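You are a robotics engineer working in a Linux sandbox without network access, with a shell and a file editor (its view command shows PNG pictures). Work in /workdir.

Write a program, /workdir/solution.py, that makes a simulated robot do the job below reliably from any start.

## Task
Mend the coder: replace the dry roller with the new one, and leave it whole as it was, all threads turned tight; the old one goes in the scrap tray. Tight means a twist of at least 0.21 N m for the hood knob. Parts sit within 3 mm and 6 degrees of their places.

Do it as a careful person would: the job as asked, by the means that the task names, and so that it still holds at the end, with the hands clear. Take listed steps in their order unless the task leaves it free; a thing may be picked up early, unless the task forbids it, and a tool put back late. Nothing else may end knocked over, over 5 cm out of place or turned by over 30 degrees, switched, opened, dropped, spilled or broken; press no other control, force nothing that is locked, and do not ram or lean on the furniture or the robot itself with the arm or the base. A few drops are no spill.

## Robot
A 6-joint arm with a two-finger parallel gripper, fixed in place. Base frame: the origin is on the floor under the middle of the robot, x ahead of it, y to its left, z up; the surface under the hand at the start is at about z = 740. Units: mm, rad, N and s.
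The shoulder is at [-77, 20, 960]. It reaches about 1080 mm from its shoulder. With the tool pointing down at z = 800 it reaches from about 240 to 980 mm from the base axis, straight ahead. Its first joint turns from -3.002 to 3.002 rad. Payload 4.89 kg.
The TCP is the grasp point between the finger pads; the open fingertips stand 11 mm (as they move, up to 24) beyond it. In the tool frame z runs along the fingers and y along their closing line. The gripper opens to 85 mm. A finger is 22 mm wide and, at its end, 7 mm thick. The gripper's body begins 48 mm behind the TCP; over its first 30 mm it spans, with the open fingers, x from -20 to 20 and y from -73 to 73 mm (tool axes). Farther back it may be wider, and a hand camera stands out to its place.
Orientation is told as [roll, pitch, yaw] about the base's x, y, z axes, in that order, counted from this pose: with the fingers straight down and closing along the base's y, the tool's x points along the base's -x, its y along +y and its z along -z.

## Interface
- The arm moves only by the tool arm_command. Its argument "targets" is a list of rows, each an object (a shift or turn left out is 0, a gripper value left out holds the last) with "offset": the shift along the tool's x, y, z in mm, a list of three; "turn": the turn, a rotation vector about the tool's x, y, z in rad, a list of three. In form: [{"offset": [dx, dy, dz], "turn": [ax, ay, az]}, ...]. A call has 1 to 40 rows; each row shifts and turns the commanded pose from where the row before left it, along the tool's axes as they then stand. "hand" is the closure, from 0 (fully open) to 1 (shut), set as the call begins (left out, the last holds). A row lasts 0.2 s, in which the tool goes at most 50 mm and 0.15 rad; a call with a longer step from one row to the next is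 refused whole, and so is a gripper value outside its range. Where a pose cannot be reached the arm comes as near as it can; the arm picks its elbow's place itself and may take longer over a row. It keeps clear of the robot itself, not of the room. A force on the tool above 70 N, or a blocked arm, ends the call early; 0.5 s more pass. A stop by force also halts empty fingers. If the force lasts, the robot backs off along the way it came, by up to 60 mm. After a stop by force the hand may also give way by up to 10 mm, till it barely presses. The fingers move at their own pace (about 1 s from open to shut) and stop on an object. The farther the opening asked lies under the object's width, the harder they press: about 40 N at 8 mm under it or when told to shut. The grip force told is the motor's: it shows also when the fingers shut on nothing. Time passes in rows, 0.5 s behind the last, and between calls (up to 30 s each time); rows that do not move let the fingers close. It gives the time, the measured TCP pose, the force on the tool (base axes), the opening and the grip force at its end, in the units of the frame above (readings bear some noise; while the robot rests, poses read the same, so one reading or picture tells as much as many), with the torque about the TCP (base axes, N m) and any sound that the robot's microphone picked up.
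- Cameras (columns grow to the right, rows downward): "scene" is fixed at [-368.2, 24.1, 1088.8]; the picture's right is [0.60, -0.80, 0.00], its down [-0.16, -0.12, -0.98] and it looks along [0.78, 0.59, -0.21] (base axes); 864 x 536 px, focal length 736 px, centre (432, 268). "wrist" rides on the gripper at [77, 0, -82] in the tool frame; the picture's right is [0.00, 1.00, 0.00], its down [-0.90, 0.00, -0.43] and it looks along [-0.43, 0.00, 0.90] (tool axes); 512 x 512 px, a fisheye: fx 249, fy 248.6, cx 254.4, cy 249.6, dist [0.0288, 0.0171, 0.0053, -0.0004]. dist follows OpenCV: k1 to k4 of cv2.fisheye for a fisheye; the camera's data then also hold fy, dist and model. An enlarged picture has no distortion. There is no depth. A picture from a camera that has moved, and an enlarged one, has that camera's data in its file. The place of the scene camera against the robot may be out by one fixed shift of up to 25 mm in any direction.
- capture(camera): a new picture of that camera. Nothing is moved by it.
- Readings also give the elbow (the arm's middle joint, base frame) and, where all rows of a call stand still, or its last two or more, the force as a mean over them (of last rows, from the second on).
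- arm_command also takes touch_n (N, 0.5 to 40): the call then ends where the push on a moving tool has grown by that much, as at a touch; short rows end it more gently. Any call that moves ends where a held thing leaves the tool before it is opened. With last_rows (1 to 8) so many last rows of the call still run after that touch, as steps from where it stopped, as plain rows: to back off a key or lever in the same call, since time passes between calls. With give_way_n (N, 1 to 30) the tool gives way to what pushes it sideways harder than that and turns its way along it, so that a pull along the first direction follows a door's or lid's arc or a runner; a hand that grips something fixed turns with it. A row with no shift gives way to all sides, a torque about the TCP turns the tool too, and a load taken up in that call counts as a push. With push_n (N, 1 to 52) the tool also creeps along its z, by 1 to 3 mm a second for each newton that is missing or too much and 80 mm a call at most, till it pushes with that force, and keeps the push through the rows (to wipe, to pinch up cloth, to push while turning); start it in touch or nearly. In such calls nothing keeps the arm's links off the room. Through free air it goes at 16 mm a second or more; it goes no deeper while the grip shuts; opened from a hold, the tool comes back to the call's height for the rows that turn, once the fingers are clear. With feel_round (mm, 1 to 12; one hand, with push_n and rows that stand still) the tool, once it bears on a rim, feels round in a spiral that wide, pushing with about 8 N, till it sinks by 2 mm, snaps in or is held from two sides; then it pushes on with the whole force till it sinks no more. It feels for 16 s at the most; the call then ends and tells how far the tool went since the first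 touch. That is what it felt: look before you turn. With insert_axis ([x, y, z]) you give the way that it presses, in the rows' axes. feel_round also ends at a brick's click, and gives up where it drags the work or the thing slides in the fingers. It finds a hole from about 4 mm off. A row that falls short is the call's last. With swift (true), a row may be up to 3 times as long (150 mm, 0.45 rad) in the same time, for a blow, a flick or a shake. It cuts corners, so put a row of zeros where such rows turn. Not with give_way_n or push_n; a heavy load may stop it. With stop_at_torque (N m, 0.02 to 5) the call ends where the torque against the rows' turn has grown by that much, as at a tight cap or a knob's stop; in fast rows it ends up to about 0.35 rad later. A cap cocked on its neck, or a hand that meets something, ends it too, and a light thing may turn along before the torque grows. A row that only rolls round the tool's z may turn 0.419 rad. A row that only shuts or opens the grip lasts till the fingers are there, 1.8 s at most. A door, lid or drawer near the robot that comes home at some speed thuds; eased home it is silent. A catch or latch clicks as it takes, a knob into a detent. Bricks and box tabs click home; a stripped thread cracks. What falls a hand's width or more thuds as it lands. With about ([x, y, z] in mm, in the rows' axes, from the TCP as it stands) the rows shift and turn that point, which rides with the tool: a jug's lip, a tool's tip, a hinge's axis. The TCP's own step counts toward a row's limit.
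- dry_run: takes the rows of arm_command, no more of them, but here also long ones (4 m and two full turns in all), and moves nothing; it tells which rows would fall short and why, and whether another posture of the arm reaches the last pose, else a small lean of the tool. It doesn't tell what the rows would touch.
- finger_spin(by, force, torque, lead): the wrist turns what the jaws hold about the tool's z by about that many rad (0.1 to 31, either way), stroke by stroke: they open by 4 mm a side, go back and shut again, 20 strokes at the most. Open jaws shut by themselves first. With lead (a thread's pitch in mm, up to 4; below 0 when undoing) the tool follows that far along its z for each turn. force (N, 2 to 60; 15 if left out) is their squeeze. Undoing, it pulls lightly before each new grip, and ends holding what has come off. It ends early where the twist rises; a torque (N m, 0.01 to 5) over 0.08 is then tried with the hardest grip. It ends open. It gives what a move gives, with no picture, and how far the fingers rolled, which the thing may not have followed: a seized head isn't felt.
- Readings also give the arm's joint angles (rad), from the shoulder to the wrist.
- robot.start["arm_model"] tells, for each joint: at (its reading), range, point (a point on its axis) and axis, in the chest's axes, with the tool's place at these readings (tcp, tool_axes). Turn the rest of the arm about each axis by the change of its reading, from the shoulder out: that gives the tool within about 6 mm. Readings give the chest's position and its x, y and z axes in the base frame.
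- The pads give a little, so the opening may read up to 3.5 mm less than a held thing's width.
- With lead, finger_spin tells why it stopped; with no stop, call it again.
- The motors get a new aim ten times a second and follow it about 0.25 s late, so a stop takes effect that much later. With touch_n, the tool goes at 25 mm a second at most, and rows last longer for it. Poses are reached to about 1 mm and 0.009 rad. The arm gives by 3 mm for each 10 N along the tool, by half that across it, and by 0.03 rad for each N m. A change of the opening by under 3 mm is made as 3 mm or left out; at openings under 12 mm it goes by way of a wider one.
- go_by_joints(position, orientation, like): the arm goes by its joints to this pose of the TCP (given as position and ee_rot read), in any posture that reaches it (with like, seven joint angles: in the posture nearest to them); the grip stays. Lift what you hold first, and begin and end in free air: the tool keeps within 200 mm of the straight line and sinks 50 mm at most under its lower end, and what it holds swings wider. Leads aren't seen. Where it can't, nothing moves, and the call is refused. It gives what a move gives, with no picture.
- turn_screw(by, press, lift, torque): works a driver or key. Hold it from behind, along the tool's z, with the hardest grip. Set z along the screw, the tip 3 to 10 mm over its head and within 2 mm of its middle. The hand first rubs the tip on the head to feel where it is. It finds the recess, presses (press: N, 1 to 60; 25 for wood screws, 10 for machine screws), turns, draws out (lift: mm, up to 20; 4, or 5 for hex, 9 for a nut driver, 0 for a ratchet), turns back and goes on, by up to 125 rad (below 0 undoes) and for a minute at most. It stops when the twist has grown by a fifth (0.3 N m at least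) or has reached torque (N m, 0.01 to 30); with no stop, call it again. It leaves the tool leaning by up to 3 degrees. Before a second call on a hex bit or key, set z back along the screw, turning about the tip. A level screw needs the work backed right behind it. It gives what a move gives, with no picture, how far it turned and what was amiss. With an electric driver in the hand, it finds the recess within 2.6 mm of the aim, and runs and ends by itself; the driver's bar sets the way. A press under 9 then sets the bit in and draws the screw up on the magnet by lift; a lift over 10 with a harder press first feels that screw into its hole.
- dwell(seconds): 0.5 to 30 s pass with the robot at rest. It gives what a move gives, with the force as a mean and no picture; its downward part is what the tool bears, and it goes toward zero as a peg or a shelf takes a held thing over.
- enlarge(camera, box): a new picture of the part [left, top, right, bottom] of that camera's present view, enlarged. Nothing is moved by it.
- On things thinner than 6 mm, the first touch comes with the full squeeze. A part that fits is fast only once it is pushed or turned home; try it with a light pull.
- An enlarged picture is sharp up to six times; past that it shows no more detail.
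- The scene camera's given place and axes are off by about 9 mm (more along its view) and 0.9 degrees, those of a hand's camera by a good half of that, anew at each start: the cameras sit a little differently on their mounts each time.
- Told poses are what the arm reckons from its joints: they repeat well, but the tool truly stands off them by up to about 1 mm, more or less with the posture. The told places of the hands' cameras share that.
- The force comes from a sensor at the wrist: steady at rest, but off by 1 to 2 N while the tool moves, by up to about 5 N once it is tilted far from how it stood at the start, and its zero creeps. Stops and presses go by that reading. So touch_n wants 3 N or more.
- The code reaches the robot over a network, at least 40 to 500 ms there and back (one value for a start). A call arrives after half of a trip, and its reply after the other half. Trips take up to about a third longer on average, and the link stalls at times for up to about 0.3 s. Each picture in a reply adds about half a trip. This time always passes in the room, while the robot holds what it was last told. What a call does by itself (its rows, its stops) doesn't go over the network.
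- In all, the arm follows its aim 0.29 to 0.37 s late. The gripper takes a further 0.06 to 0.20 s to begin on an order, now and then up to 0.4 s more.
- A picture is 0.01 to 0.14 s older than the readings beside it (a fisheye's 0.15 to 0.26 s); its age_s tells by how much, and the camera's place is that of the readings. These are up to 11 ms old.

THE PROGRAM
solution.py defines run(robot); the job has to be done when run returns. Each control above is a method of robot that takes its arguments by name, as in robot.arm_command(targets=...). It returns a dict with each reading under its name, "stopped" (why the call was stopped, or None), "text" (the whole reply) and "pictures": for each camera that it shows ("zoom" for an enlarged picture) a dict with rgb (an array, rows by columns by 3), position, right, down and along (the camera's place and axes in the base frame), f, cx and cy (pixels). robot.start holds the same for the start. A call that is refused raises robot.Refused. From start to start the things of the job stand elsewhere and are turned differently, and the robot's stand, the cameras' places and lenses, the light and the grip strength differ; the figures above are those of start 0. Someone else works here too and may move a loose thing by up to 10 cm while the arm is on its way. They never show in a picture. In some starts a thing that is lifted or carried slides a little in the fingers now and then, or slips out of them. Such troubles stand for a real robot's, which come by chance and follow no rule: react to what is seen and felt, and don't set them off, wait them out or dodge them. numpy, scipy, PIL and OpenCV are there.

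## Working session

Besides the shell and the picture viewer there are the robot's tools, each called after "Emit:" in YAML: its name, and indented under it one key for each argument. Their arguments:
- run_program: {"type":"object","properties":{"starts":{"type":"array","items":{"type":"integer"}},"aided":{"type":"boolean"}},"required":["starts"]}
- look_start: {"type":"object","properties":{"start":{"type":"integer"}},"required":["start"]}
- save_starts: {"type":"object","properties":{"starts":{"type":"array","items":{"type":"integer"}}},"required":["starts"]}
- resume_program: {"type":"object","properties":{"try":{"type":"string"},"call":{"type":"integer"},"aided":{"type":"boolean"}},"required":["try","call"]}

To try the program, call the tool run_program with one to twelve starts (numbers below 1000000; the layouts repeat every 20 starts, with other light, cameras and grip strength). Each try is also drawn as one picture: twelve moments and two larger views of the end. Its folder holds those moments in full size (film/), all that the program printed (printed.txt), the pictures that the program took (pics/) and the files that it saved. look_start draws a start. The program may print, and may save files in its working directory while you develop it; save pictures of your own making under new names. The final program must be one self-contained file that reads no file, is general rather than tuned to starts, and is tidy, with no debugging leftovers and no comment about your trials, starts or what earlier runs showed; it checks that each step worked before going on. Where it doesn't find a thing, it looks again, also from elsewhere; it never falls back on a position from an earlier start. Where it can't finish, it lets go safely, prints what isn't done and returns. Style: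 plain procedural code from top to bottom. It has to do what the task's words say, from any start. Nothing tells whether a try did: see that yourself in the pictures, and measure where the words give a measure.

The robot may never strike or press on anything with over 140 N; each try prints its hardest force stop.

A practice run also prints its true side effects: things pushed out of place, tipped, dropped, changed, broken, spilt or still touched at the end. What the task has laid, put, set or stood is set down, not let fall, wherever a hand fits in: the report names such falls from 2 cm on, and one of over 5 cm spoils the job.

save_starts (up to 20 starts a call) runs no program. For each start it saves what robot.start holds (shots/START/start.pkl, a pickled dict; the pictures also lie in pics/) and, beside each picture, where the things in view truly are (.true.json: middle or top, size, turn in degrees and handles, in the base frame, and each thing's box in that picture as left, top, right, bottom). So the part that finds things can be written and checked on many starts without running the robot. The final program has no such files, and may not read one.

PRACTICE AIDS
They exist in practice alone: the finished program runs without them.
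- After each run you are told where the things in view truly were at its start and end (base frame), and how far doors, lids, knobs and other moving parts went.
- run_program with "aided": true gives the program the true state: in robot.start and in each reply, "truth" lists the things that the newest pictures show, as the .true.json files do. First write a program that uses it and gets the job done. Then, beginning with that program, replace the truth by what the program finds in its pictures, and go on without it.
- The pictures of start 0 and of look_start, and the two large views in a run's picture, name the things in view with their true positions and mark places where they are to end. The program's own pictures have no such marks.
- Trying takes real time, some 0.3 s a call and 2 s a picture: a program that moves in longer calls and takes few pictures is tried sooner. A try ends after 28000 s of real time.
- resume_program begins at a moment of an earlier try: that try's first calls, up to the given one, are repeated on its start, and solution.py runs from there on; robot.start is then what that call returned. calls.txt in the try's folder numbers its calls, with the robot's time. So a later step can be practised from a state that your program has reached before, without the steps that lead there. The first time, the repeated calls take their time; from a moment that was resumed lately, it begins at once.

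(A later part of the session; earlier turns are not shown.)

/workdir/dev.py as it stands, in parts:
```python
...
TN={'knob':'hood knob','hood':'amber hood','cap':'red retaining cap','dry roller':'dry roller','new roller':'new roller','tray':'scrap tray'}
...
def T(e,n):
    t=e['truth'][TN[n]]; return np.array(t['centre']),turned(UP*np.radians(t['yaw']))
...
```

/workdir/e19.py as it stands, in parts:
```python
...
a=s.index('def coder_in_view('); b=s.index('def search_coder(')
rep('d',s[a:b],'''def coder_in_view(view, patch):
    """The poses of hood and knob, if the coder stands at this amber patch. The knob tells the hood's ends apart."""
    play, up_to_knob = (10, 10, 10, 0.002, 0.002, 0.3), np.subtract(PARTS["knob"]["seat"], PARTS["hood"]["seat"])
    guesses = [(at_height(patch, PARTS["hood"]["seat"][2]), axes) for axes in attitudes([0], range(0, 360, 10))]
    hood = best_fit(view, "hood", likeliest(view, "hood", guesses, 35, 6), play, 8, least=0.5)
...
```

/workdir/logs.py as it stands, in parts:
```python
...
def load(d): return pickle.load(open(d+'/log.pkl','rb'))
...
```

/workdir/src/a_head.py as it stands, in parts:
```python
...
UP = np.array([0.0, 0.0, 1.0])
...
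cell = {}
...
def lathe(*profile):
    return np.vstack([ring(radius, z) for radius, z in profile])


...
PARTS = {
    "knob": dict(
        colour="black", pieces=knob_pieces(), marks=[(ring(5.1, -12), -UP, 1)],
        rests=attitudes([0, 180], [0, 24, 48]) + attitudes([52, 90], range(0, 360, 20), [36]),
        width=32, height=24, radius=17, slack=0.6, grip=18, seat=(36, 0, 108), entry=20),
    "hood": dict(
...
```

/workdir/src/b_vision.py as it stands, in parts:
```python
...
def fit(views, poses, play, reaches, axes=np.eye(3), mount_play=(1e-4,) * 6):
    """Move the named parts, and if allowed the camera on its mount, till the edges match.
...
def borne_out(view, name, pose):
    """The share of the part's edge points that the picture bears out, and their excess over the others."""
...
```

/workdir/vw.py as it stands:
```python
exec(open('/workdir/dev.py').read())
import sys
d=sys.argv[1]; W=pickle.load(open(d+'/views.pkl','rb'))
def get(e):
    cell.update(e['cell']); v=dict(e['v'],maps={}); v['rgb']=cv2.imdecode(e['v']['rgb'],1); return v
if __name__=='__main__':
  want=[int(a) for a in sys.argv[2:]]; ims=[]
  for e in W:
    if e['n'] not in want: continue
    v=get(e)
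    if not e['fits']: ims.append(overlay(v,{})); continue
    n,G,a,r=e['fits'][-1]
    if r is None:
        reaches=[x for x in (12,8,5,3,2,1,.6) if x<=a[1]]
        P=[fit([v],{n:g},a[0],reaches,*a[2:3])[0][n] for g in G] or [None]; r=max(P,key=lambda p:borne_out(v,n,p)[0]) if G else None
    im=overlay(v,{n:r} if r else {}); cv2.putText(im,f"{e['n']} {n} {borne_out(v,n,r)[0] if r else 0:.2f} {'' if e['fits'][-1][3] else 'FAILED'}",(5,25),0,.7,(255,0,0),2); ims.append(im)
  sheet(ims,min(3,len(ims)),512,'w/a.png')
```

Emit:
run_program:
  starts: [81,82,83,84,85,86,87,88,89,91,92,93]
  aided: true

```text
start 81: the program ran to its end; ended at 992 s after 455 calls; force stops 0; side effects: none; picture: runs/030_start81/film.png
truly, at the start (base frame, mm): new roller middle [591.0, 331.0, 756.0], turned 138.0 degrees; amber hood middle [675.0, 344.0, 806.0], turned -45.0 degrees; hood knob middle [700.0, 318.0, 848.0], turned -45.0 degrees; dry roller middle [670.0, 348.0, 798.0], turned -45.0 degrees; scrap tray top [450.0, 385.0, 744.0], turned -21.0 degrees; scrap tray middle [450.0, 385.0, 755.0], turned -21.0 degrees
truly, at the end (base frame, mm): new roller middle [670.0, 348.0, 798.0], turned 50.0 degrees; amber hood middle [674.0, 344.0, 806.0], turned -45.0 degrees; hood knob middle [700.0, 318.0, 848.0], turned -176.0 degrees; dry roller middle [450.0, 384.0, 760.0], turned 69.0 degrees; scrap tray top [450.0, 385.0, 744.0], turned -21.0 degrees; leaflet middle [865.0, 470.0, 873.0], turned -51.0 degrees; scrap tray middle [450.0, 385.0, 755.0], turned -21.0 degrees
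Trying again: the hood slipped out of the fingers.
Trying again: the hood needs a new grip.
Trying again: the hood needs a new grip.
Trying again: the knob slipped out of the fingers.
Trying again: the knob needs a new grip.
Trying again: the knob needs a new grip.
The coder is mended.

start 82: the program ran to its end; ended at 980 s after 410 calls; force stops 0; side effects: none; picture: runs/030_start82/film.png
truly, at the start (base frame, mm): new roller middle [564.0, -297.0, 756.0], turned -174.0 degrees; amber hood middle [720.0, -284.0, 806.0], turned -90.0 degrees; hood knob middle [720.0, -320.0, 848.0], turned -90.0 degrees; scrap tray top [797.0, 8.0, 744.0], turned -112.0 degrees
truly, at the end (base frame, mm): amber hood middle [720.0, -284.0, 806.0], turned -90.0 degrees; hood knob middle [720.0, -320.0, 848.0], turned -9.0 degrees; dry roller middle [797.0, 8.0, 760.0], turned 157.0 degrees; scrap tray top [797.0, 8.0, 744.0], turned -112.0 degrees; leaflet middle [952.0, -348.0, 873.0], turned -107.0 degrees; scrap tray middle [797.0, 8.0, 755.0], turned -112.0 degrees
Trying again: the hood slipped out of the fingers.
Trying again: the dry roller slipped out of the fingers.
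Trying again: the cap slipped out of the fingers.
Trying again: the cap needs a new grip.
Trying again: the arm stopped short (None).
The coder is mended.

start 83: the program ran to its end; ended at 853 s after 391 calls; force stops 0; side effects: none; picture: runs/030_start83/film.png
truly, at the start (base frame, mm): new roller middle [576.0, -417.0, 756.0], turned 55.0 degrees; amber hood middle [670.0, -334.0, 806.0], turned -90.0 degrees; hood knob middle [670.0, -370.0, 848.0], turned -90.0 degrees; scrap tray top [515.0, -85.0, 744.0], turned -78.0 degrees; scrap tray middle [515.0, -85.0, 755.0], turned -78.0 degrees
truly, at the end (base frame, mm): amber hood middle [670.0, -334.0, 806.0], turned -90.0 degrees; hood knob middle [670.0, -370.0, 848.0], turned -63.0 degrees; dry roller middle [515.0, -85.0, 760.0], turned -168.0 degrees; scrap tray top [515.0, -85.0, 744.0], turned -78.0 degrees; leaflet middle [911.0, -330.0, 873.0], turned -87.0 degrees; scrap tray middle [515.0, -85.0, 755.0], turned -78.0 degrees
Trying again: the hood slipped out of the fingers.
Trying again: the cap slipped out of the fingers.
Trying again: the hand touched something on its way to the cap.
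Trying again: the hand touched something on its way to the cap.
Trying again: the hand touched something on its way to the cap.
Trying again: the dry roller slipped out of the fingers.
The coder is mended.

start 84: the program ran to its end; ended at 1024 s after 497 calls; force stops 0; side effects: none; picture: runs/030_start84/film.png
truly, at the start (base frame, mm): new roller middle [506.0, 512.0, 756.0], turned -119.0 degrees; amber hood middle [484.0, 620.0, 806.0], turned 0.0 degrees; hood knob middle [520.0, 620.0, 848.0], turned 0.0 degrees; dry roller middle [478.0, 620.0, 798.0], turned 0.0 degrees; scrap tray top [214.0, 710.0, 744.0], turned 20.0 degrees; scrap tray middle [214.0, 710.0, 755.0], turned 20.0 degrees
truly, at the end (base frame, mm): new roller middle [478.0, 620.0, 798.0], turned -179.0 degrees; amber hood middle [484.0, 620.0, 806.0], turned 0.0 degrees; hood knob middle [520.0, 620.0, 848.0], turned -46.0 degrees; dry roller middle [214.0, 709.0, 760.0], turned 110.0 degrees; scrap tray top [214.0, 710.0, 744.0], turned 20.0 degrees; leaflet middle [551.0, 844.0, 873.0], turned 1.0 degrees; scrap tray middle [214.0, 710.0, 755.0], turned 20.0 degrees
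Trying again: the knob slipped out of the fingers.
Trying again: the hood slipped out of the fingers.
Trying again: the cap slipped out of the fingers.
Trying again: the knob does not lie as it did.
Trying again: the knob needs a new grip.
Trying again: the knob needs a new grip.
Trying again: the knob needs a new grip.
Trying again: the knob needs a new grip.
Trying again: the knob needs a new grip.
Trying again: the knob does not lie as it did.
The coder is mended.

start 85: the program ran to its end; ended at 918 s after 378 calls; force stops 0; side effects: none; picture: runs/030_start85/film.png
truly, at the start (base frame, mm): new roller middle [350.0, 403.0, 756.0], turned -111.0 degrees; amber hood middle [334.0, 620.0, 806.0], turned 0.0 degrees; hood knob middle [370.0, 620.0, 848.0], turned 0.0 degrees; scrap tray top [58.0, 589.0, 744.0], turned -18.0 degrees; scrap tray middle [58.0, 589.0, 755.0], turned -18.0 degrees
truly, at the end (base frame, mm): amber hood middle [334.0, 620.0, 806.0], turned 0.0 degrees; hood knob middle [370.0, 620.0, 848.0], turned 141.0 degrees; dry roller middle [59.0, 588.0, 760.0], turned -25.0 degrees; scrap tray top [58.0, 589.0, 744.0], turned -18.0 degrees; leaflet middle [374.0, 860.0, 873.0], turned 5.0 degrees; scrap tray middle [58.0, 589.0, 755.0], turned -18.0 degrees
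Trying again: the dry roller slipped out of the fingers.
Trying again: the new roller slipped out of the fingers.
Trying again: the knob slipped out of the fingers.
The coder is mended.

start 86: the program ran to its end; ended at 862 s after 339 calls; force stops 0; side effects: none; picture: runs/030_start86/film.png
truly, at the start (base frame, mm): new roller middle [732.0, 143.0, 756.0], turned -15.0 degrees; amber hood middle [710.0, 308.0, 806.0], turned -45.0 degrees; hood knob middle [735.0, 283.0, 848.0], turned -45.0 degrees; dry roller middle [706.0, 313.0, 798.0], turned -45.0 degrees; scrap tray top [594.0, 521.0, 744.0], turned -46.0 degrees
truly, at the end (base frame, mm): new roller middle [706.0, 313.0, 798.0], turned 100.0 degrees; amber hood middle [710.0, 309.0, 806.0], turned -45.0 degrees; hood knob middle [735.0, 283.0, 848.0], turned -22.0 degrees; dry roller middle [594.0, 521.0, 760.0], turned 49.0 degrees; scrap tray top [594.0, 521.0, 744.0], turned -46.0 degrees; leaflet middle [915.0, 487.0, 873.0], turned -40.0 degrees; scrap tray middle [594.0, 521.0, 755.0], turned -46.0 degrees
Trying again: the hood slipped out of the fingers.
Trying again: the new roller does not lie as it did.
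The coder is mended.

start 87: the program ran to its end; ended at 1025 s after 420 calls; force stops 0; side effects: none; picture: runs/030_start87/film.png
truly, at the start (base frame, mm): new roller middle [740.0, 121.0, 756.0], turned 134.0 degrees; amber hood middle [781.0, 238.0, 806.0], turned -45.0 degrees; red retaining cap middle [776.0, 242.0, 822.0], turned -45.0 degrees; hood knob middle [806.0, 212.0, 848.0], turned -45.0 degrees; dry roller middle [776.0, 242.0, 798.0], turned -45.0 degrees; scrap tray top [559.0, 389.0, 744.0], turned -80.0 degrees; scrap tray middle [559.0, 389.0, 755.0], turned -80.0 degrees
truly, at the end (base frame, mm): new roller middle [776.0, 242.0, 798.0], turned -52.0 degrees; amber hood middle [781.0, 238.0, 806.0], turned -45.0 degrees; red retaining cap middle [776.0, 242.0, 822.0], turned 166.0 degrees; hood knob middle [806.0, 212.0, 848.0], turned 5.0 degrees; dry roller middle [560.0, 388.0, 760.0], turned -177.0 degrees; scrap tray top [559.0, 389.0, 744.0], turned -80.0 degrees; leaflet middle [935.0, 380.0, 873.0], turned -51.0 degrees; scrap tray middle [559.0, 389.0, 755.0], turned -80.0 degrees
Trying again: the dry roller slipped out of the fingers.
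Trying again: the new roller does not lie as it did.
Trying again: the new roller slipped out of the fingers.
Trying again: the new roller needs a new grip.
Trying again: the arm does not reach that far.
Trying again: the hood slipped out of the fingers.
The coder is mended.

start 88: the program ran to its end; ended at 1070 s after 490 calls; force stops 0; side effects: none; picture: runs/030_start88/film.png
truly, at the start (base frame, mm): new roller middle [520.0, 580.0, 756.0], turned -174.0 degrees; amber hood middle [384.0, 720.0, 806.0], turned 0.0 degrees; hood knob middle [420.0, 720.0, 848.0], turned 0.0 degrees; scrap tray top [163.0, 553.0, 744.0], turned 8.0 degrees
truly, at the end (base frame, mm): amber hood middle [384.0, 720.0, 806.0], turned 0.0 degrees; hood knob middle [420.0, 720.0, 848.0], turned -38.0 degrees; dry roller middle [163.0, 552.0, 760.0], turned 99.0 degrees; scrap tray top [163.0, 553.0, 744.0], turned 8.0 degrees; leaflet middle [400.0, 946.0, 873.0], turned 16.0 degrees; scrap tray middle [163.0, 553.0, 755.0], turned 8.0 degrees
Trying again: the hood slipped out of the fingers.
Trying again: the knob slipped out of the fingers.
Trying again: the knob slipped out of the fingers.
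Trying again: the knob needs a new grip.
Trying again: the knob needs a new grip.
Trying again: the knob needs a new grip.
Trying again: the knob needs a new grip.
The coder is mended.

start 89: the program ran to its end; ended at 1040 s after 396 calls; force stops 0; side effects: none; picture: runs/030_start89/film.png
truly, at the start (base frame, mm): new roller middle [688.0, -481.0, 756.0], turned 0.0 degrees; amber hood middle [720.0, -284.0, 806.0], turned -90.0 degrees; hood knob middle [720.0, -320.0, 848.0], turned -90.0 degrees; scrap tray top [681.0, -17.0, 744.0], turned -66.0 degrees
truly, at the end (base frame, mm): amber hood middle [720.0, -284.0, 806.0], turned -90.0 degrees; hood knob middle [720.0, -320.0, 848.0], turned 129.0 degrees; dry roller middle [680.0, -18.0, 760.0], turned -157.0 degrees; scrap tray top [681.0, -17.0, 744.0], turned -66.0 degrees; leaflet middle [946.0, -254.0, 873.0], turned -74.0 degrees; scrap tray middle [681.0, -17.0, 755.0], turned -66.0 degrees
Trying again: the knob slipped out of the fingers.
Trying again: the hood slipped out of the fingers.
Trying again: the dry roller slipped out of the fingers.
Trying again: the knob needs a new grip.
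Trying again: the knob needs a new grip.
The coder is mended.

start 91: the program ran to its end; ended at 895 s after 392 calls; force stops 0; side effects: none; picture: runs/030_start91/film.png
truly, at the start (base frame, mm): new roller middle [551.0, 101.0, 756.0], turned -109.0 degrees; amber hood middle [710.0, 238.0, 806.0], turned -45.0 degrees; hood knob middle [735.0, 212.0, 848.0], turned -45.0 degrees; scrap tray top [477.0, 264.0, 744.0], turned -85.0 degrees
truly, at the end (base frame, mm): amber hood middle [710.0, 238.0, 806.0], turned -45.0 degrees; hood knob middle [735.0, 212.0, 848.0], turned 81.0 degrees; dry roller middle [476.0, 264.0, 760.0], turned 5.0 degrees; scrap tray top [477.0, 264.0, 744.0], turned -85.0 degrees; leaflet middle [920.0, 333.0, 873.0], turned -51.0 degrees; scrap tray middle [477.0, 264.0, 755.0], turned -85.0 degrees
Trying again: the hood slipped out of the fingers.
Trying again: the cap slipped out of the fingers.
Trying again: the hood needs a new grip.
The coder is mended.

start 92: the program ran to its end; ended at 1035 s after 406 calls; force stops 0; side effects: none; picture: runs/030_start92/film.png
truly, at the start (base frame, mm): new roller middle [258.0, 737.0, 756.0], turned -81.0 degrees; amber hood middle [434.0, 670.0, 806.0], turned 0.0 degrees; hood knob middle [470.0, 670.0, 848.0], turned 0.0 degrees; scrap tray top [139.0, 712.0, 744.0], turned 7.0 degrees; scrap tray middle [139.0, 712.0, 755.0], turned 7.0 degrees
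truly, at the end (base frame, mm): amber hood middle [435.0, 670.0, 806.0], turned 0.0 degrees; hood knob middle [470.0, 670.0, 848.0], turned 32.0 degrees; dry roller middle [138.0, 712.0, 760.0], turned -78.0 degrees; scrap tray top [139.0, 712.0, 744.0], turned 7.0 degrees; leaflet middle [379.0, 938.0, 873.0], turned 1.0 degrees; scrap tray middle [139.0, 712.0, 755.0], turned 7.0 degrees
Trying again: the hood slipped out of the fingers.
Trying again: the cap slipped out of the fingers.
Trying again: the dry roller slipped out of the fingers.
Trying again: the cap needs a new grip.
Trying again: the hood does not lie as it did.
The coder is mended.

start 93: the program ran to its end; ended at 1113 s after 425 calls; force stops 0; side effects: none; picture: runs/030_start93/film.png
truly, at the start (base frame, mm): new roller middle [786.0, 89.0, 756.0], turned -51.0 degrees; amber hood middle [675.0, 273.0, 806.0], turned -45.0 degrees; hood knob middle [700.0, 247.0, 848.0], turned -45.0 degrees; scrap tray top [462.0, 382.0, 744.0], turned -42.0 degrees
truly, at the end (base frame, mm): amber hood middle [675.0, 273.0, 806.0], turned -45.0 degrees; hood knob middle [700.0, 247.0, 848.0], turned 172.0 degrees; dry roller middle [462.0, 381.0, 760.0], turned 48.0 degrees; scrap tray top [463.0, 382.0, 744.0], turned -42.0 degrees; leaflet middle [897.0, 464.0, 873.0], turned -45.0 degrees; scrap tray middle [463.0, 382.0, 755.0], turned -42.0 degrees
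Trying again: the knob slipped out of the fingers.
Trying again: the new roller does not go onto its seat.
Trying again: the new roller slipped out of the fingers.
Trying again: the hand touched something on its way to the cap.
Trying again: the knob needs a new grip.
Trying again: the knob needs a new grip.
The coder is mended.
```

```bash
cd /workdir; cat > chk.py <<'E'
import sys,glob,pickle,numpy as np
for d in sorted(glob.glob(f'runs/{sys.argv[1]}_*')):
    W=pickle.load(open(d+'/views.pkl','rb')); last={}; first={}
    for e in W:
        for t in e['truth'] or []:
            if 'centre' in t: last[t['name']]=t; first.setdefault(t['name'],t)
    c=lambda T,n: np.array(T[n]['centre'])
    print(d[5:], *[f"{a[:9]} {(c(last,a)-c(first,b)).round(1).tolist()} t{last[a]['tilt']}" for a,b in (('new roller','dry roller'),('red retaining cap',)*2,('amber hood',)*2,('hood knob',)*2)], 'yaw',last['amber hood']['yaw']-first['amber hood']['yaw'])
E
python chk.py 030; grep -v "^      \|   fit\|   patches" runs/030_start84/log.txt | cut -c1-150 | awk '/put_on knob/{f=1} f' | uniq | head -90
```

```text
030_start81 new rolle [0.0, 0.0, 0.0] t0 red retai [0.0, 0.0, 0.0] t0 amber hoo [-1.0, 0.0, 0.0] t0 hood knob [0.0, 0.0, 0.0] t0 yaw 0.0
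030_start82 new rolle [0.0, 0.0, 0.0] t0 red retai [0.0, 0.0, 0.0] t0 amber hoo [0.0, 0.0, 0.0] t0 hood knob [0.0, 0.0, 0.0] t0 yaw 0.0
030_start83 new rolle [0.0, 0.0, 0.0] t0 red retai [0.0, 0.0, 0.0] t0 amber hoo [0.0, 0.0, 0.0] t0 hood knob [0.0, 0.0, 0.0] t0 yaw 0.0
030_start84 new rolle [0.0, 0.0, 0.0] t0 red retai [0.0, 0.0, 0.0] t0 amber hoo [0.0, 0.0, 0.0] t0 hood knob [0.0, 0.0, 0.0] t0 yaw 0.0
030_start85 new rolle [0.0, 0.0, 0.0] t0 red retai [0.0, 0.0, 0.0] t0 amber hoo [0.0, 0.0, 0.0] t0 hood knob [0.0, 0.0, 0.0] t0 yaw 0.0
030_start86 new rolle [0.0, 0.0, 0.0] t0 red retai [0.0, 0.0, 0.0] t0 amber hoo [0.0, 1.0, 0.0] t0 hood knob [0.0, 0.0, 0.0] t0 yaw 0.0
030_start87 new rolle [0.0, 0.0, 0.0] t0 red retai [0.0, 0.0, 0.0] t0 amber hoo [0.0, 0.0, 0.0] t0 hood knob [0.0, 0.0, 0.0] t0 yaw 0.0
030_start88 new rolle [0.0, 0.0, 0.0] t0 red retai [0.0, 0.0, 0.0] t0 amber hoo [0.0, 0.0, 0.0] t0 hood knob [0.0, 0.0, 0.0] t0 yaw 0.0
030_start89 new rolle [0.0, 0.0, 0.0] t0 red retai [0.0, 0.0, 0.0] t0 amber hoo [0.0, 0.0, 0.0] t0 hood knob [0.0, 0.0, 0.0] t0 yaw 0.0
030_start91 new rolle [-1.0, 0.0, 0.0] t0 red retai [0.0, 0.0, 0.0] t0 amber hoo [0.0, 0.0, 0.0] t0 hood knob [0.0, 0.0, 0.0] t0 yaw 0.0
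030_start92 new rolle [0.0, 0.0, 0.0] t0 red retai [0.0, 0.0, 0.0] t0 amber hoo [1.0, 0.0, 0.0] t0 hood knob [0.0, 0.0, 0.0] t0 yaw 0.0
030_start93 new rolle [1.0, 1.0, 0.0] t0 red retai [0.0, 0.0, 0.0] t0 amber hoo [0.0, 0.0, 0.0] t0 hood knob [0.0, 0.0, 0.0] t0 yaw 0.0
put_on knob
locate knob
take knob [432.6 448.8 745.4][ 78.7 178.1  66.1]
   choose_grip -> [-3.27,-0.55,-0.00]
!! take the knob does not lie as it did
!! put_on the knob does not lie as it did
put_on knob
locate knob
take knob [430.4 447.4 745.4][ 78.8 178.1  66.2]
   choose_grip -> [-3.54,-0.55,-0.00]
seat knob
   hold True [-0.6 -0.3 16.3] lean 150.0
!! seating_pose the knob needs a new grip
!! seat the knob needs a new grip
!! put_on the knob needs a new grip
park
   hold True [-0.6 -0.3 16.1] lean 149.6
lower_onto [487.9  467.5  740.32] 0 4.06
   hold True [ 0.2  0.  16.5] lean 148.9
   hold True [ 0.3 -0.3 16.3] lean 148.6
   hold True [ 0.6 -0.3 16.2] lean 148.6
put_on knob
locate knob
take knob [491.  467.1 755.4][ 51.3  91.  -35.3]
   choose_grip -> [0.89,0.30,0.00]
seat knob
   hold True [ 1.3  0.1 17.3] lean -73.8
!! seating_pose the knob needs a new grip
!! seat the knob needs a new grip
!! put_on the knob needs a new grip
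park
   hold True [ 1.4  0.1 17.2] lean -73.8
lower_onto [477.9  468.3  740.32] 0 0.89
   hold True [ 0.6 -0.1 18.9] lean -73.5
   hold True [ 0.8 -0.  18.1] lean -73.4
   hold True [-0.7 -0.3 19. ] lean -71.6
put_on knob
locate knob
take knob [487.6 477.6 755.8][49.  89.  55.9]
   choose_grip -> [0.86,0.30,0.00]
seat knob
   hold True [ 0.6  0.4 15.8] lean -72.1
!! seating_pose the knob needs a new grip
!! seat the knob needs a new grip
!! put_on the knob needs a new grip
park
   hold True [ 0.7  0.4 15.7] lean -72.1
lower_onto [428.1  473.3  740.32] 0 0.86
   hold True [ 0.2  0.5 16.7] lean -72.2
   hold True [ 0.4  0.4 16.5] lean -72.2
   hold True [-2.   0.4 18.4] lean -71.7
put_on knob
locate knob
take knob [438.9 485.1 755.1][50.4 90.  36. ]
   choose_grip -> [0.88,0.30,0.00]
seat knob
   hold True [ 1.1  0.3 16.2] lean -73.0
!! seating_pose the knob needs a new grip
!! seat the knob needs a new grip
!! put_on the knob needs a new grip
park
   hold True [ 1.1  0.3 16.2] lean -72.9
lower_onto [451.9  464.6  740.32] 0 0.88
   hold True [ 0.6  0.6 16.6] lean -72.8
   hold True [ 0.7  0.6 16.1] lean -72.7
   hold True [-1.4  0.3 18.7] lean -72.2
put_on knob
locate knob
take knob [448.7 472.  753.8][66.8 54.3 20.1]
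   choose_grip -> [-1.98,0,-0.00]
seat knob
   hold True [ 0.7 -0.3 16.4] lean 54.1
!! seating_pose the knob needs a new grip
!! seat the knob needs a new grip
!! put_on the knob needs a new grip
park
   hold True [ 0.7 -0.3 16.4] lean 54.0
lower_onto [476.4  462.8  740.32] 0 -1.98
   hold True [ 0.9 -0.6 16.6] lean 54.0
   hold True [ 0.8 -0.3 16.5] lean 53.9
   hold True [-0.7 -0.8 19.5] lean 53.8
put_on knob
locate knob
take knob [475.8 463.6 752.3][87.4 -0.   0. ]
   choose_grip -> [1.57,0,-0.00]
!! take the knob does not lie as it did
!! put_on the knob does not lie as it did
put_on knob
locate knob
take knob [420.2 530.2 749.7][-78.    4.8  92.8]
```

```bash
cd /workdir; echo 93; grep -n 'does not go onto' -B42 runs/030_start93/log.txt | head -44 | sed 's/truth.*new rolle/ TRUE/; s/), (.*//' | cut -c1-250; echo; echo 82; grep -n 'stopped short' -B8 runs/030_start82/log.txt | head -10 | sed 's/truth.*//' | cut -c1-400; echo 87;  grep -n 'does not reach' -B16 runs/030_start87/log.txt | head -18 | sed 's/truth.*//' | cut -c1-250
```

```text
93
266-      173 arm_command {} t 458.0 [671.2, 275.6, 862.2] [0.0, 0.044, -0.78] F [0.08, 0.21, -0.39] T [-0.05, 0.03, 0.0] w 35.6 j7 0.99 
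267-      174 enlarge [169, 211, 343, 385]  TRUE', [671.0, 276.0, 845.0], 55.0, 2
268-   fit 174 new roller 1 from [670.8 276.3 847.6][107.1  -0.3   0.2] -> [671.  276.4 847.8][107.1  -0.3   0.2] 0.97 0.0s
269-   hold True [ 0.1  0.4 14.4] lean 2.2
270-   seating_pose -> [[671.1  275.65 812.41],[-0.78,0.04]]
271-      175 arm_command {} t 460.2 [671.2, 275.5, 861.1] [0.0, 0.042, -0.78] F [0.08, 0.14, -0.26] T [-0.01, 0.0, 0.0] w 35.6 j7 0.99 
272-      176 arm_command {'touch_n': 5} t 463.2 [670.4, 276.7, 819.8] [-0.005, 0.035, -0.789] F [0.0, 1.3, -1.1] T [-0.02, -0.07, -0.02] w 35.6 j7 1.002 ['stopped in row 6: TOUCH']
273-      177 arm_command {'push_n': 12, 'feel_round': 5} t 481.2 [669.8, 276.6, 815.2] [0.002, 0.028, -0.775] F [0.97, 0.2, 7.28] T [-0.07, 0.05, -0.03] w 35.6 j7 0.99 ['the tool went since the first touch: [-0.6, -0.4, -0.7]']
274-      178 arm_command {} t 483.6 [666.5, 273.5, 856.0] [-0.007, 0.031, -0.775] F [0.66, 0.95, -0.53] T [-0.09, 0.06, -0.01] w 35.6 j7 0.988 
275-      179 arm_command {} t 485.1 [669.7, 274.5, 859.2] [-0.004, 0.04, -0.783] F [-0.09, 0.09, -0.43] T [0.0, 0.01, -0.02] w 35.6 j7 0.993 
276-      180 enlarge [170, 211, 344, 385]  TRUE', [669.0, 275.0, 842.0], 54.0, 1
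277-   fit 180 new roller 1 from [669.5 275.2 844.8][106.9   0.    0.2] -> [668.9 275.1 844.7][123.1   1.1 -16.2] 0.97 0.0s
278-   hold True [ 0.4 -0.1 14.5] lean 3.3
279-   seating_pose -> [[671.87 275.58 812.47],[-0.78,0.06]]
280-      181 arm_command {} t 487.2 [670.9, 275.0, 860.7] [-0.005, 0.059, -0.784] F [0.15, 0.54, -0.59] T [-0.12, 0.08, -0.01] w 35.6 j7 0.988 
281-      182 enlarge [169, 211, 343, 385]  TRUE', [671.0, 276.0, 844.0], 54.0, 2
282-   fit 182 new roller 1 from [669.9 275.8 846.2][106.9   0.1   0.3] -> [670.3 275.9 846.5][106.9   0.3   0.2] 0.97 0.0s
283-   hold True [ 0.2  0.3 14.3] lean 3.5
284-   seating_pose -> [[671.51 275.41 812.23],[-0.78,0.06]]
285-      183 arm_command {} t 489.4 [670.9, 275.0, 860.7] [0.0, 0.066, -0.784] F [0.26, 0.74, -0.6] T [-0.06, 0.06, -0.01] w 35.6 j7 0.984 
286-      184 arm_command {'touch_n': 5} t 492.1 [670.6, 275.9, 823.8] [-0.004, 0.063, -0.783] F [-0.2, 3.9, -1.8] T [-0.02, 0.03, -0.01] w 35.6 j7 0.986 ['stopped in row 6: TOUCH']
287-      185 arm_command {'push_n': 12, 'feel_round': 5} t 510.7 [670.9, 277.1, 814.8] [-0.003, 0.047, -0.778] F [0.6, 0.32, 7.09] T [-0.03, 0.04, -0.02] w 35.6 j7 0.988 ['the tool went since the first touch: [0.3, 0.6, -0.6]']
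288-      186 arm_command {} t 513.1 [672.1, 279.7, 857.1] [-0.004, 0.049, -0.777] F [0.14, 0.21, -0.71] T [-0.02, 0.09, -0.04] w 35.6 j7 0.99 
289-      187 arm_command {} t 514.7 [672.4, 276.4, 858.9] [-0.005, 0.068, -0.785] F [0.11, 0.48, -1.0] T [-0.09, 0.02, -0.03] w 35.6 j7 0.988 
290-      188 enlarge [169, 211, 344, 385]  TRUE', [672.0, 277.0, 842.0], 54.0, 1
291-   fit 188 new roller 1 from [671.7 277.4 844.7][106.8  -0.2   0.4] -> [671.5 277.4 844.9][106.9   0.6   0. ] 0.95 0.0s
292-   hold True [ 0.4  0.1 14.1] lean 4.4
293-   seating_pose -> [[671.88 275.27 812.02],[-0.78,0.08]]
294-      189 arm_command {} t 516.8 [672.7, 276.4, 860.1] [-0.002, 0.077, -0.785] F [-0.09, 0.69, -0.88] T [-0.07, 0.04, -0.02] w 35.6 j7 0.984 
295-      190 enlarge [169, 211, 343, 386]  TRUE', [672.0, 277.0, 843.0], 54.0, 2
296-   fit 190 new roller 1 from [671.7 277.5 846.1][106.8   0.1   0.1] -> [671.6 277.5 846. ][106.8   0.2   0. ] 0.95 0.0s
297-   hold True [ 0.5  0.  14.2] lean 4.6
298-   seating_pose -> [[672.05 275.26 812.15],[-0.78,0.08]]
299-      191 arm_command {} t 518.9 [672.0, 275.6, 860.5] [-0.002, 0.077, -0.785] F [0.28, 0.66, -0.99] T [-0.11, 0.07, -0.01] w 35.6 j7 0.983 
300-      192 enlarge [169, 211, 343, 385]  TRUE', [671.0, 276.0, 844.0], 54.0, 2
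301-   fit 192 new roller 1 from [670.9 276.7 846.4][106.8   0.2   0. ] -> [670.8 276.8 846.5][106.9   0.3  -0. ] 0.95 0.0s
302-   hold True [ 0.6  0.1 14.1] lean 4.6
303-   seating_pose -> [[672.1  275.13 812.02],[-0.78,0.08]]
304-      193 arm_command {} t 521.0 [672.0, 275.5, 860.4] [0.002, 0.086, -0.777] F [0.25, 0.59, -0.95] T [-0.05, 0.08, -0.02] w 35.6 j7 0.97 
305-      194 arm_command {'touch_n': 5} t 524.2 [671.3, 275.9, 815.1] [0.0, 0.08, -0.786] F [0.2, 0.7, 0.4] T [-0.09, 0.03, 0.0] w 35.6 j7 0.983 ['stopped in row 7: TOUCH']
306-      195 arm_command {'push_n': 12, 'feel_round': 5} t 541.8 [671.6, 276.3, 814.8] [-0.002, 0.076, -0.784] F [0.07, -0.21, 7.65] T [-0.07, 0.08, 0.0] w 35.6 j7 0.983 ['the tool went since the first touch: [0.3, 0.1, -0.2]']
307-      196 arm_command {} t 544.2 [673.0, 276.8, 857.7] [0.0, 0.075, -0.783] F [0.12, 0.6, -0.9] T [-0.08, 0.04, -0.03] w 35.6 j7 0.983 
308:!! seat the new roller does not go onto its seat
309:!! put_on the new roller does not go onto its seat

82
426-      283 enlarge [177, 225, 320, 368] 
427-   fit 283 cap 2 from [ 560.9 -584.   909.1][-142.4   90.2    0. ] -> [ 560.9 -584.   909.1][-142.3   90.2    0. ] 0.98 0.0s
428-   hold True [ 1.2 -0.5 17.7] lean 58.9
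429-      284 dry_run short
430-      285 dry_run short
431-      286 dry_run short
432-lower_onto [ 620.8  -460.6   739.92] 0 -1.70
433-      288 arm_command {} t 617.5 [605.6, -495.7, 924.4] [0.0, 0.702, -1.252] F [-1.4, -0.8, -0.7] T [0.16, -0.11, -0.16] w 21.6 j7 0.211 ['out of reach, approached as far as the arm can: row 18 (row 18: joint 3 at its end (1 is at the shoulder); short by 6.0 mm and 0.14 rad)']
434:!! lower_onto the arm stopped short (None)
435:!! park the arm stopped short (None)
87
375-      238 arm_command {'touch_n': 4} t 556.1 [709.6, 78.1, 768.8] [0.005, 1.0, -1.217] F [-0.8, 1.4, 2.6] T [-0.36, -0.22, -0.03] w 36.0 j7 0.576 ['stopped in row 4: TOUCH']
376-      239 enlarge [151, 209, 324, 382] 
377-   fit 239 new roller 1 from [704.3  91.7 761.6][115.3   1.7  -5.3] -> [704.3  92.1 761.6][115.1   1.3  -5.2] 0.73 0.0s
378-   hold True [ 2.1 -0.2 16.5] lean 58.6
379-      240 arm_command {'hand': 0.29} t 558.1 [709.6, 78.0, 769.1] [0.005, 1.0, -1.214] F [-0.75, 1.37, 2.93] T [-0.41, -0.23, -0.03] w 60.4 j7 0.576 
380-      242 arm_command {} t 560.6 [709.2, 78.1, 925.0] [0.005, 1.0, -1.217] F [-1.6, 1.52, 3.34] T [-0.37, -0.2, 0.01] w 60.4 j7 0.576 
381-put_on new roller
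382-locate new roller
383-      243 dry_run short
384-      244 dry_run short
385-      245 dry_run short
386-      246 dry_run short
387-      247 dry_run short
388-      248 dry_run short
389-      249 dry_run short
390-      250 dry_run short
391:!! locate the arm does not reach that far
392:!! put_on the arm does not reach that far
```

```bash
cd /workdir; grep -n "coder\|hold " runs/030_start93/log.txt | cut -c1-120 | head -60 | awk 'NR<4 || NR%2==0'; python t25.py 030_start93:174 030_start93:182 030_start93:192; cat > t38.py <<'E'
import sys,glob; A=sys.argv[1:]; sys.argv=['','runs/020_start13']
exec(open('vw.py').read().split("if __name__")[0]); exec(open('src/c_motion.py').read())
for d in sorted(glob.glob('runs/02[2479]_*')+glob.glob('runs/030_*')):
    out={}
    for e in pickle.load(open(d+'/views.pkl','rb')):
        if not e['cell'].get('coder') or not e['truth']: continue
        for n,G,args,r in e['fits']:
            if r is None or e['cell']['held']!=n: continue
            t=[t for t in e['truth'] if t['name']==TN[n] and 'centre' in t]
            if t and abs(e['v']['tool'][1][2,2])>.98: out.setdefault(n,[]).append((r[0]-t[0]['centre'])@e['v']['tool'][1]*[1,1,-1])
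    s={n:np.median(v,axis=0).round(1).tolist() for n,v in out.items()}
    if max(abs(x) for v in s.values() for x in v)>1.3: print(d[5:],*[f"{n[:5]} {s[n]}" for n in sorted(s)])
E
python t38.py
```

```text
1:measure_coder
29:   coder [675.2 272.2 740. ][-44.8   0.    0. ] [ -1.04   1.13 -10.09   0.     0.     0.  ]
58:   hold True [ 0.3  0.  18. ] lean 0.0
105:   hold True [ 0.6  0.1 10.7] lean 0.0
114:   hold True [ 0.5 -0.1  9.4] lean 1.5
145:   hold True [ 0.4  0.2 17.6] lean 0.0
154:   hold True [ 0.2 -0.2 17.9] lean 0.0
202:   hold True [ 1.4 -0.4 16.4] lean 0.0
206:   hold True [ 0.3 -0.4 17.9] lean 0.0
210:   hold True [ 0.  -0.4 17.9] lean 0.0
264:   hold True [ 0.2  0.2 14.6] lean 2.1
278:   hold True [ 0.4 -0.1 14.5] lean 3.3
292:   hold True [ 0.4  0.1 14.1] lean 4.4
302:   hold True [ 0.6  0.1 14.1] lean 4.6
356:   hold True [ 0.7  0.2 15.2] lean 2.3
367:   hold True [-0.2  0.3 14.9] lean 2.4
385:   hold True [ 0.1  0.3 15.1] lean 5.1
444:   hold True [ 1.8 -0.  17.4] lean 0.0
486:   hold True [ 0.4 -0.1 11.7] lean 0.0
531:   hold True [ 1.3 -0.4 15.3] lean 148.7
543:   hold True [ 2.   0.3 15.1] lean 148.8
551:   hold True [ 0.7  0.7 18.6] lean 148.8
586:   hold True [ 0.4  0.7 17.6] lean 75.3
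595:   hold True [ 1.3  0.3 18.1] lean 75.0
626:   hold True [ 0.5 -0.5 16.9] lean 0.0
022_start20 cap [-0.9, -0.6, 0.6] dry r [-0.2, -1.3, 0.4] hood [-0.6, -0.2, 0.6] knob [-0.6, -1.0, 0.6] new r [0.1, 0.0, 1.6]
022_start22 cap [0.2, -0.3, 0.8] dry r [-0.4, -0.3, 0.7] hood [-0.1, -0.6, 1.3] knob [-0.3, -0.5, 0.5] new r [0.0, 0.0, 2.4]
022_start23 cap [-0.1, -0.6, 0.9] dry r [-0.2, -0.4, 1.0] hood [0.6, -0.1, 1.3] knob [-0.0, -0.3, 0.5] new r [1.2, -0.2, 2.7]
022_start24 cap [-0.5, 0.1, 0.6] dry r [-0.9, 0.4, 0.9] hood [0.2, 0.3, 0.8] knob [-0.9, 0.2, 0.3] new r [0.9, 0.4, 1.7]
022_start25 cap [-0.7, -0.2, 0.9] dry r [-0.2, -0.1, 1.0] hood [0.1, -0.2, 1.7] knob [-0.9, 0.1, 0.8] new r [0.2, -0.6, 1.7]
022_start27 cap [0.1, 0.2, 0.8] dry r [-0.2, 0.1, 0.3] hood [0.2, 0.1, 1.3] knob [-0.4, -0.1, 0.5] new r [1.4, 0.1, 1.9]
022_start28 cap [0.9, 0.2, 0.9] dry r [0.4, -0.9, 1.0] hood [1.1, -0.9, 0.9] knob [-0.2, -1.0, 1.0] new r [1.0, -0.7, 2.0]
022_start29 cap [-1.5, -0.4, 0.2] dry r [-2.0, -0.0, 0.9] hood [-1.1, 0.3, 0.7] knob [-2.0, -0.1, 0.4] new r [-0.4, 1.0, 1.3]
022_start30 cap [-0.6, -0.5, 0.8] dry r [-0.3, -0.9, 1.0] hood [0.4, -0.3, 1.4] knob [-0.8, -0.5, 0.4] new r [0.8, -0.3, 1.9]
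022_start31 cap [-0.2, -0.1, 1.8] dry r [-0.2, 0.8, 2.1] hood [0.3, 0.1, 2.5] knob [0.0, -0.2, 1.9] new r [1.2, 0.3, 3.4]
022_start32 cap [-0.3, 0.8, 0.5] dry r [-1.0, 0.6, -0.0] hood [0.4, 0.8, 0.5] knob [-1.1, 0.4, 0.2] new r [1.0, -0.2, 1.5]
022_start33 cap [-0.2, -0.4, 0.9] dry r [-0.0, 0.2, 1.3] hood [0.7, -0.3, 1.1] knob [-0.1, -0.3, 0.9] new r [0.7, -0.2, 2.5]
024_start36 cap [0.7, -0.1, 0.9] dry r [0.5, 0.6, 0.6] hood [0.7, -0.2, 1.5] knob [-0.6, 0.1, 1.1] new r [1.1, 0.1, 2.1]
024_start37 cap [-0.3, -0.3, 0.3] dry r [-0.3, 0.0, 0.4] hood [0.0, -0.2, 2.0] knob [-0.5, -0.4, 0.4] new r [0.8, -0.5, 1.8]
024_start38 hood [-6.5, 2.0, 12.3] knob [0.2, 0.0, 0.5]
024_start39 cap [0.3, 0.3, 1.1] dry r [-0.9, 0.3, 0.2] hood [0.4, -0.1, 1.2] knob [-0.4, -0.1, 1.0] new r [0.7, -0.1, 2.4]
024_start40 cap [-0.4, -0.2, 1.3] dry r [-0.7, -0.0, 1.3] hood [0.3, -0.4, 1.3] knob [-0.1, -0.2, 1.1] new r [1.2, -0.1, 2.3]
024_start41 cap [-0.6, 0.1, 0.4] dry r [-1.1, 0.3, 0.5] hood [0.1, -0.1, 0.8] knob [-0.5, 0.1, 0.4] new r [0.4, -0.3, 2.0]
024_start42 cap [0.3, 1.0, 1.0] dry r [-1.1, 0.8, 0.9] hood [0.2, 0.9, 1.7] knob [-0.4, -0.2, 1.2] new r [1.1, 0.9, 2.7]
024_start43 cap [0.4, -0.3, 1.0] dry r [-1.2, 0.7, 0.7] hood [0.8, 0.2, 0.5] knob [-0.6, 0.5, 0.1] new r [1.3, 0.5, 2.3]
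024_start44 cap [0.6, 0.1, 1.4] dry r [0.0, 0.4, 0.6] hood [0.7, 0.7, 1.2] knob [-0.0, 0.6, 0.7] new r [1.6, 0.4, 2.3]
024_start45 cap [-0.4, -0.0, 0.5] dry r [-0.4, -0.6, 0.5] hood [0.3, -0.4, 1.3] knob [-0.6, -0.4, 0.7] new r [-0.1, -0.8, 2.1]
024_start46 cap [0.0, -0.5, 0.4] dry r [-0.0, -0.4, -0.1] hood [0.1, -0.7, 1.4] knob [-0.5, 0.3, 0.1] new r [1.1, -0.9, 1.7]
024_start48 cap [-0.1, -0.8, 0.7] dry r [-0.5, -0.7, 0.0] hood [0.1, -0.3, 1.1] knob [-0.2, -0.1, 0.5] new r [0.5, -0.1, 1.8]
027_start50 cap [-1.0, 0.6, -0.1] dry r [-1.9, 0.2, 0.3] hood [-0.4, 0.9, 0.9] knob [-1.9, 0.5, -0.7] new r [-0.1, 0.1, 1.9]
027_start51 cap [0.1, -0.7, 1.6] dry r [-1.7, -0.7, 0.4] hood [0.2, -0.4, 1.5] knob [0.3, 0.7, 1.3] new r [0.5, 0.5, 2.6]
027_start52 cap [0.2, -0.2, 0.7] dry r [-0.0, 0.4, 0.8] hood [1.0, -0.1, 1.9] knob [0.2, 0.8, 0.3] new r [1.4, 0.9, 1.7]
027_start53 cap [-0.4, -0.1, 0.8] dry r [-0.5, -0.1, 0.8] hood [0.3, 0.6, 0.7] knob [0.2, 0.8, 0.5] new r [1.2, 0.2, 1.7]
027_start54 cap [-0.1, -0.2, 1.0] dry r [-0.1, 0.2, 0.6] hood [0.3, 0.5, 0.9] knob [-0.2, -0.1, 0.4] new r [1.0, 0.3, 2.4]
027_start55 cap [0.3, -0.4, 0.7] dry r [-0.5, 0.4, 0.9] hood [0.7, -0.4, 1.3] knob [-0.1, 0.1, 1.2] new r [1.2, -0.1, 2.2]
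027_start56 cap [0.2, 0.4, 1.4] dry r [-0.4, -0.3, 0.7] hood [0.9, 0.0, 1.9] knob [-0.1, 0.1, 1.1] new r [1.2, -0.1, 2.9]
027_start57 cap [-0.2, -0.0, 0.8] dry r [-0.4, -0.5, 0.9] hood [-0.4, -0.6, 2.1] knob [0.0, -0.5, 0.5] new r [0.8, -0.5, 1.7]
027_start58 cap [-0.2, 0.6, 1.1] hood [0.9, 0.6, 1.9] knob [-0.1, -0.7, 0.8]
027_start59 cap [-0.5, 0.4, 1.5] dry r [-1.1, 0.0, 0.9] hood [0.0, 0.6, 2.6] knob [0.2, 0.6, 1.4] new r [0.5, 0.4, 2.8]
027_start60 cap [-0.5, 0.2, 0.6] dry r [-0.6, 0.4, 0.4] hood [0.1, -0.1, 1.1] knob [-0.7, 0.5, 0.7] new r [0.8, -0.1, 1.6]
027_start61 cap [-0.7, -0.7, 0.6] dry r [0.1, 0.6, 1.3] hood [0.8, 0.3, 1.3] knob [0.5, -0.4, 1.1] new r [1.1, -0.4, 1.8]
029_start80 cap [0.1, 1.0, 0.8] dry r [-2.3, 0.6, 0.2] hood [1.1, 0.6, 1.4] knob [-1.6, 0.0, 0.2] new r [0.2, 0.8, 1.4]
029_start90 cap [-0.6, -0.4, 0.6] dry r [-0.7, 0.4, -0.8] hood [0.2, -0.7, 1.2] knob [-1.2, 0.0, -0.1] new r [0.6, -0.5, 1.4]
030_start81 cap [-0.7, 0.2, 0.7] dry r [-1.3, -0.6, 0.2] hood [0.3, -0.0, 1.3] knob [-0.5, 0.5, 0.5] new r [0.1, -0.1, 2.2]
030_start82 cap [0.5, -0.1, 1.0] dry r [-0.7, 0.5, 0.5] hood [0.8, 0.3, 1.3] knob [-0.1, 0.1, 0.7] new r [1.1, 0.2, 2.2]
030_start83 cap [-0.0, -1.8, 0.7] dry r [0.4, -0.5, 0.2] hood [0.5, 0.2, 1.0] knob [-0.8, 0.1, -0.1] new r [0.6, -1.3, 2.0]
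030_start84 cap [-1.1, -0.5, 0.8] dry r [-0.1, -0.9, 0.8] hood [0.3, -0.1, 1.1] knob [-0.3, -0.1, 1.1] new r [0.3, -0.9, 1.7]
030_start85 cap [-0.7, -0.7, 0.7] dry r [-0.2, -0.4, 0.8] hood [0.3, -0.9, 1.7] knob [-0.1, -0.3, 0.7] new r [0.8, -0.1, 2.5]
030_start86 cap [-0.3, 0.2, 1.2] dry r [-0.2, 0.1, 1.2] hood [0.5, 0.3, 2.8] knob [0.2, -0.3, 1.5] new r [1.0, 0.2, 2.9]
030_start87 cap [0.5, 0.2, 0.3] dry r [0.2, 0.4, 0.8] hood [0.4, 0.0, 0.9] knob [-1.3, -0.0, -0.3] new r [0.6, 0.1, 1.6]
030_start88 cap [-0.4, -0.4, 0.5] dry r [0.1, -0.9, 0.4] hood [1.5, 0.6, 0.8] knob [0.2, 0.7, 0.7] new r [0.4, -0.3, 1.8]
030_start89 cap [-0.5, -0.5, 0.6] dry r [-0.3, 0.2, 0.4] hood [0.3, 0.1, 1.0] knob [0.1, -0.1, 1.4] new r [0.3, -0.5, 2.2]
030_start91 cap [-0.6, 0.6, 1.0] dry r [-0.2, 1.0, 1.5] hood [-0.0, 0.5, 2.4] knob [-0.6, 0.3, 0.8] new r [0.4, 0.1, 2.4]
030_start92 cap [-0.6, -0.4, 1.1] dry r [-0.1, -1.1, 0.9] hood [1.2, -0.4, 1.6] knob [-0.2, -0.6, 1.0] new r [0.6, -0.1, 2.1]
030_start93 cap [0.2, -0.2, 1.5] dry r [-0.8, -0.6, 0.2] hood [0.5, -0.2, 1.9] knob [0.0, -0.7, 1.0] new r [0.7, 0.1, 2.7]
```

View /workdir/w/a.png

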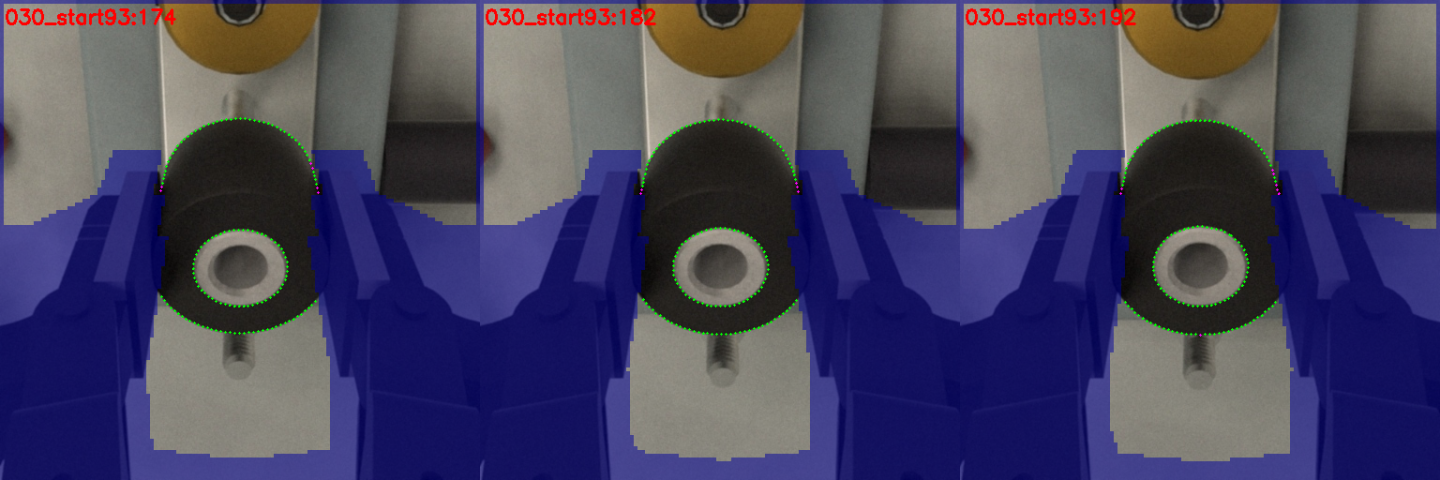

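```bash
cd /workdir; cat > t39.py <<'E'
import sys,glob; A=sys.argv[1:]; sys.argv=['','runs/020_start13']
exec(open('vw.py').read().split("if __name__")[0]); exec(open('src/c_motion.py').read())
S=[]
for d in sorted(glob.glob('runs/02[29]_*')+glob.glob('runs/030_*')):
    got={}
    for e in pickle.load(open(d+'/views.pkl','rb')):
        if not e['cell'].get('coder') or not e['truth']: continue
        for n,G,args,r in e['fits']:
            if r is None or n!='new roller': continue
            t=[t for t in e['truth'] if t['name']==TN[n] and 'centre' in t]
            if t and abs(e['v']['tool'][1][2,2])>.98 and t[0]['tilt']==0 and np.linalg.norm(r[0]-t[0]['centre'])<6 and 'model' not in e['v'] or 0:
                k='held' if e['cell']['held']==n else 'far' if e['v']['tool'][0][2]>900 else 'near'
                if k not in got: got[k]=1; S.append((k,e,args,r,np.array(t[0]['centre'])))
from collections import Counter; print(Counter(s[0] for s in S))
V=[(s,get(s[1])) for s in S]
def test(label,pieces,marks):
    PARTS['new roller'].update(pieces=pieces,marks=marks); out={}
    for (k,e,args,r,c),v in V:
        cell.update(e['cell']); T=v['tool'][1]
        play,ax=((3,1,4,.002,.02,.01),T) if k=='held' else ((4,4,.2,.002,.002,.15),np.eye(3))
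        p=fit([v],{'new roller':(c,np.eye(3))},play,(3,2,1,.6),ax)[0]['new roller']
        out.setdefault(k,[]).append([*((p[0]-c)@T*[1,1,-1]),np.degrees(p[1][:,2]@T[:,0]),borne_out(v,'new roller',p)[0]])
    print(label,*[f"{k} {np.mean(v,axis=0).round(2)}" for k,v in sorted(out.items())])
def hub(r,z0=15): return [(lathe((r,z0),(r,16)),UP,-1),(lathe((r,-z0),(r,-16)),-UP,-1)]
body=lambda r,b,h=15:[lathe((r-b,-h),(r,-h+b),(r,h-b),(r-b,h))]
np.set_printoptions(suppress=True,precision=2)
test('now      ',body(18,1),hub(9.1,16))
test('9/15     ',body(18,1),hub(9,15))
test('9.3/16   ',body(18,1),hub(9.3,16))
test('b.5 9.1  ',body(18,.5),hub(9.1,16))
test('b.5 9/15 ',body(18,.5),hub(9,15))
test('b.3 9/15 ',body(18,.3),hub(9,15))
test('b0 9/15  ',body(18,.01),hub(9,15))
test('h16 b1   ',body(18,1,16),hub(9.1,16))
test('h15.5 b.8',body(18,.8,15.5),hub(9.,15.5))
E
time python t39.py
```

```text
Counter({'far': 26, 'near': 26, 'held': 25})
now       far [-0.78 -0.94  0.01  0.    0.97] held [ 0.52 -0.17  1.84  1.12  0.94] near [-0.25 -0.24  0.03  0.02  0.96]
9/15      far [-0.83 -1.01  0.02 -0.    0.97] held [ 0.39 -0.17  1.88  0.09  0.94] near [-0.5  -0.22  0.04  0.01  0.96]
9.3/16    far [-0.81 -0.97  0.01 -0.01  0.96] held [ 0.49 -0.17  1.91  0.72  0.91] near [-0.31 -0.23  0.02  0.01  0.97]
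b.5 9.1   far [-0.79 -0.94  0.    0.    0.98] held [-0.2  -0.17  0.86  1.    0.94] near [-0.36 -0.23  0.04  0.02  0.98]
b.5 9/15  far [-0.81 -0.98  0.    0.    0.98] held [-0.44 -0.17  0.7  -0.06  0.94] near [-0.46 -0.23  0.04  0.01  0.98]
b.3 9/15  far [-0.8  -0.97 -0.    0.    0.98] held [-0.76 -0.17  0.27 -0.16  0.94] near [-0.42 -0.23  0.02  0.01  0.98]
b0 9/15   far [-0.8  -0.97 -0.01  0.    0.96] held [-1.23 -0.16 -0.34 -0.31  0.94] near [-0.4  -0.24  0.    0.02  0.99]
h16 b1    far [-0.73 -0.87 -0.01  0.    0.95] held [-1.01 -0.17 -0.28  0.65  0.94] near [-0.25 -0.24  0.    0.02  0.99]
h15.5 b.8 far [-0.78 -0.94 -0.    0.    0.98] held [-0.6  -0.17  0.39  0.42  0.94] near [-0.37 -0.24  0.02  0.02  0.98]
real	0m6.695s
user	0m6.667s
sys	0m0.212s
```

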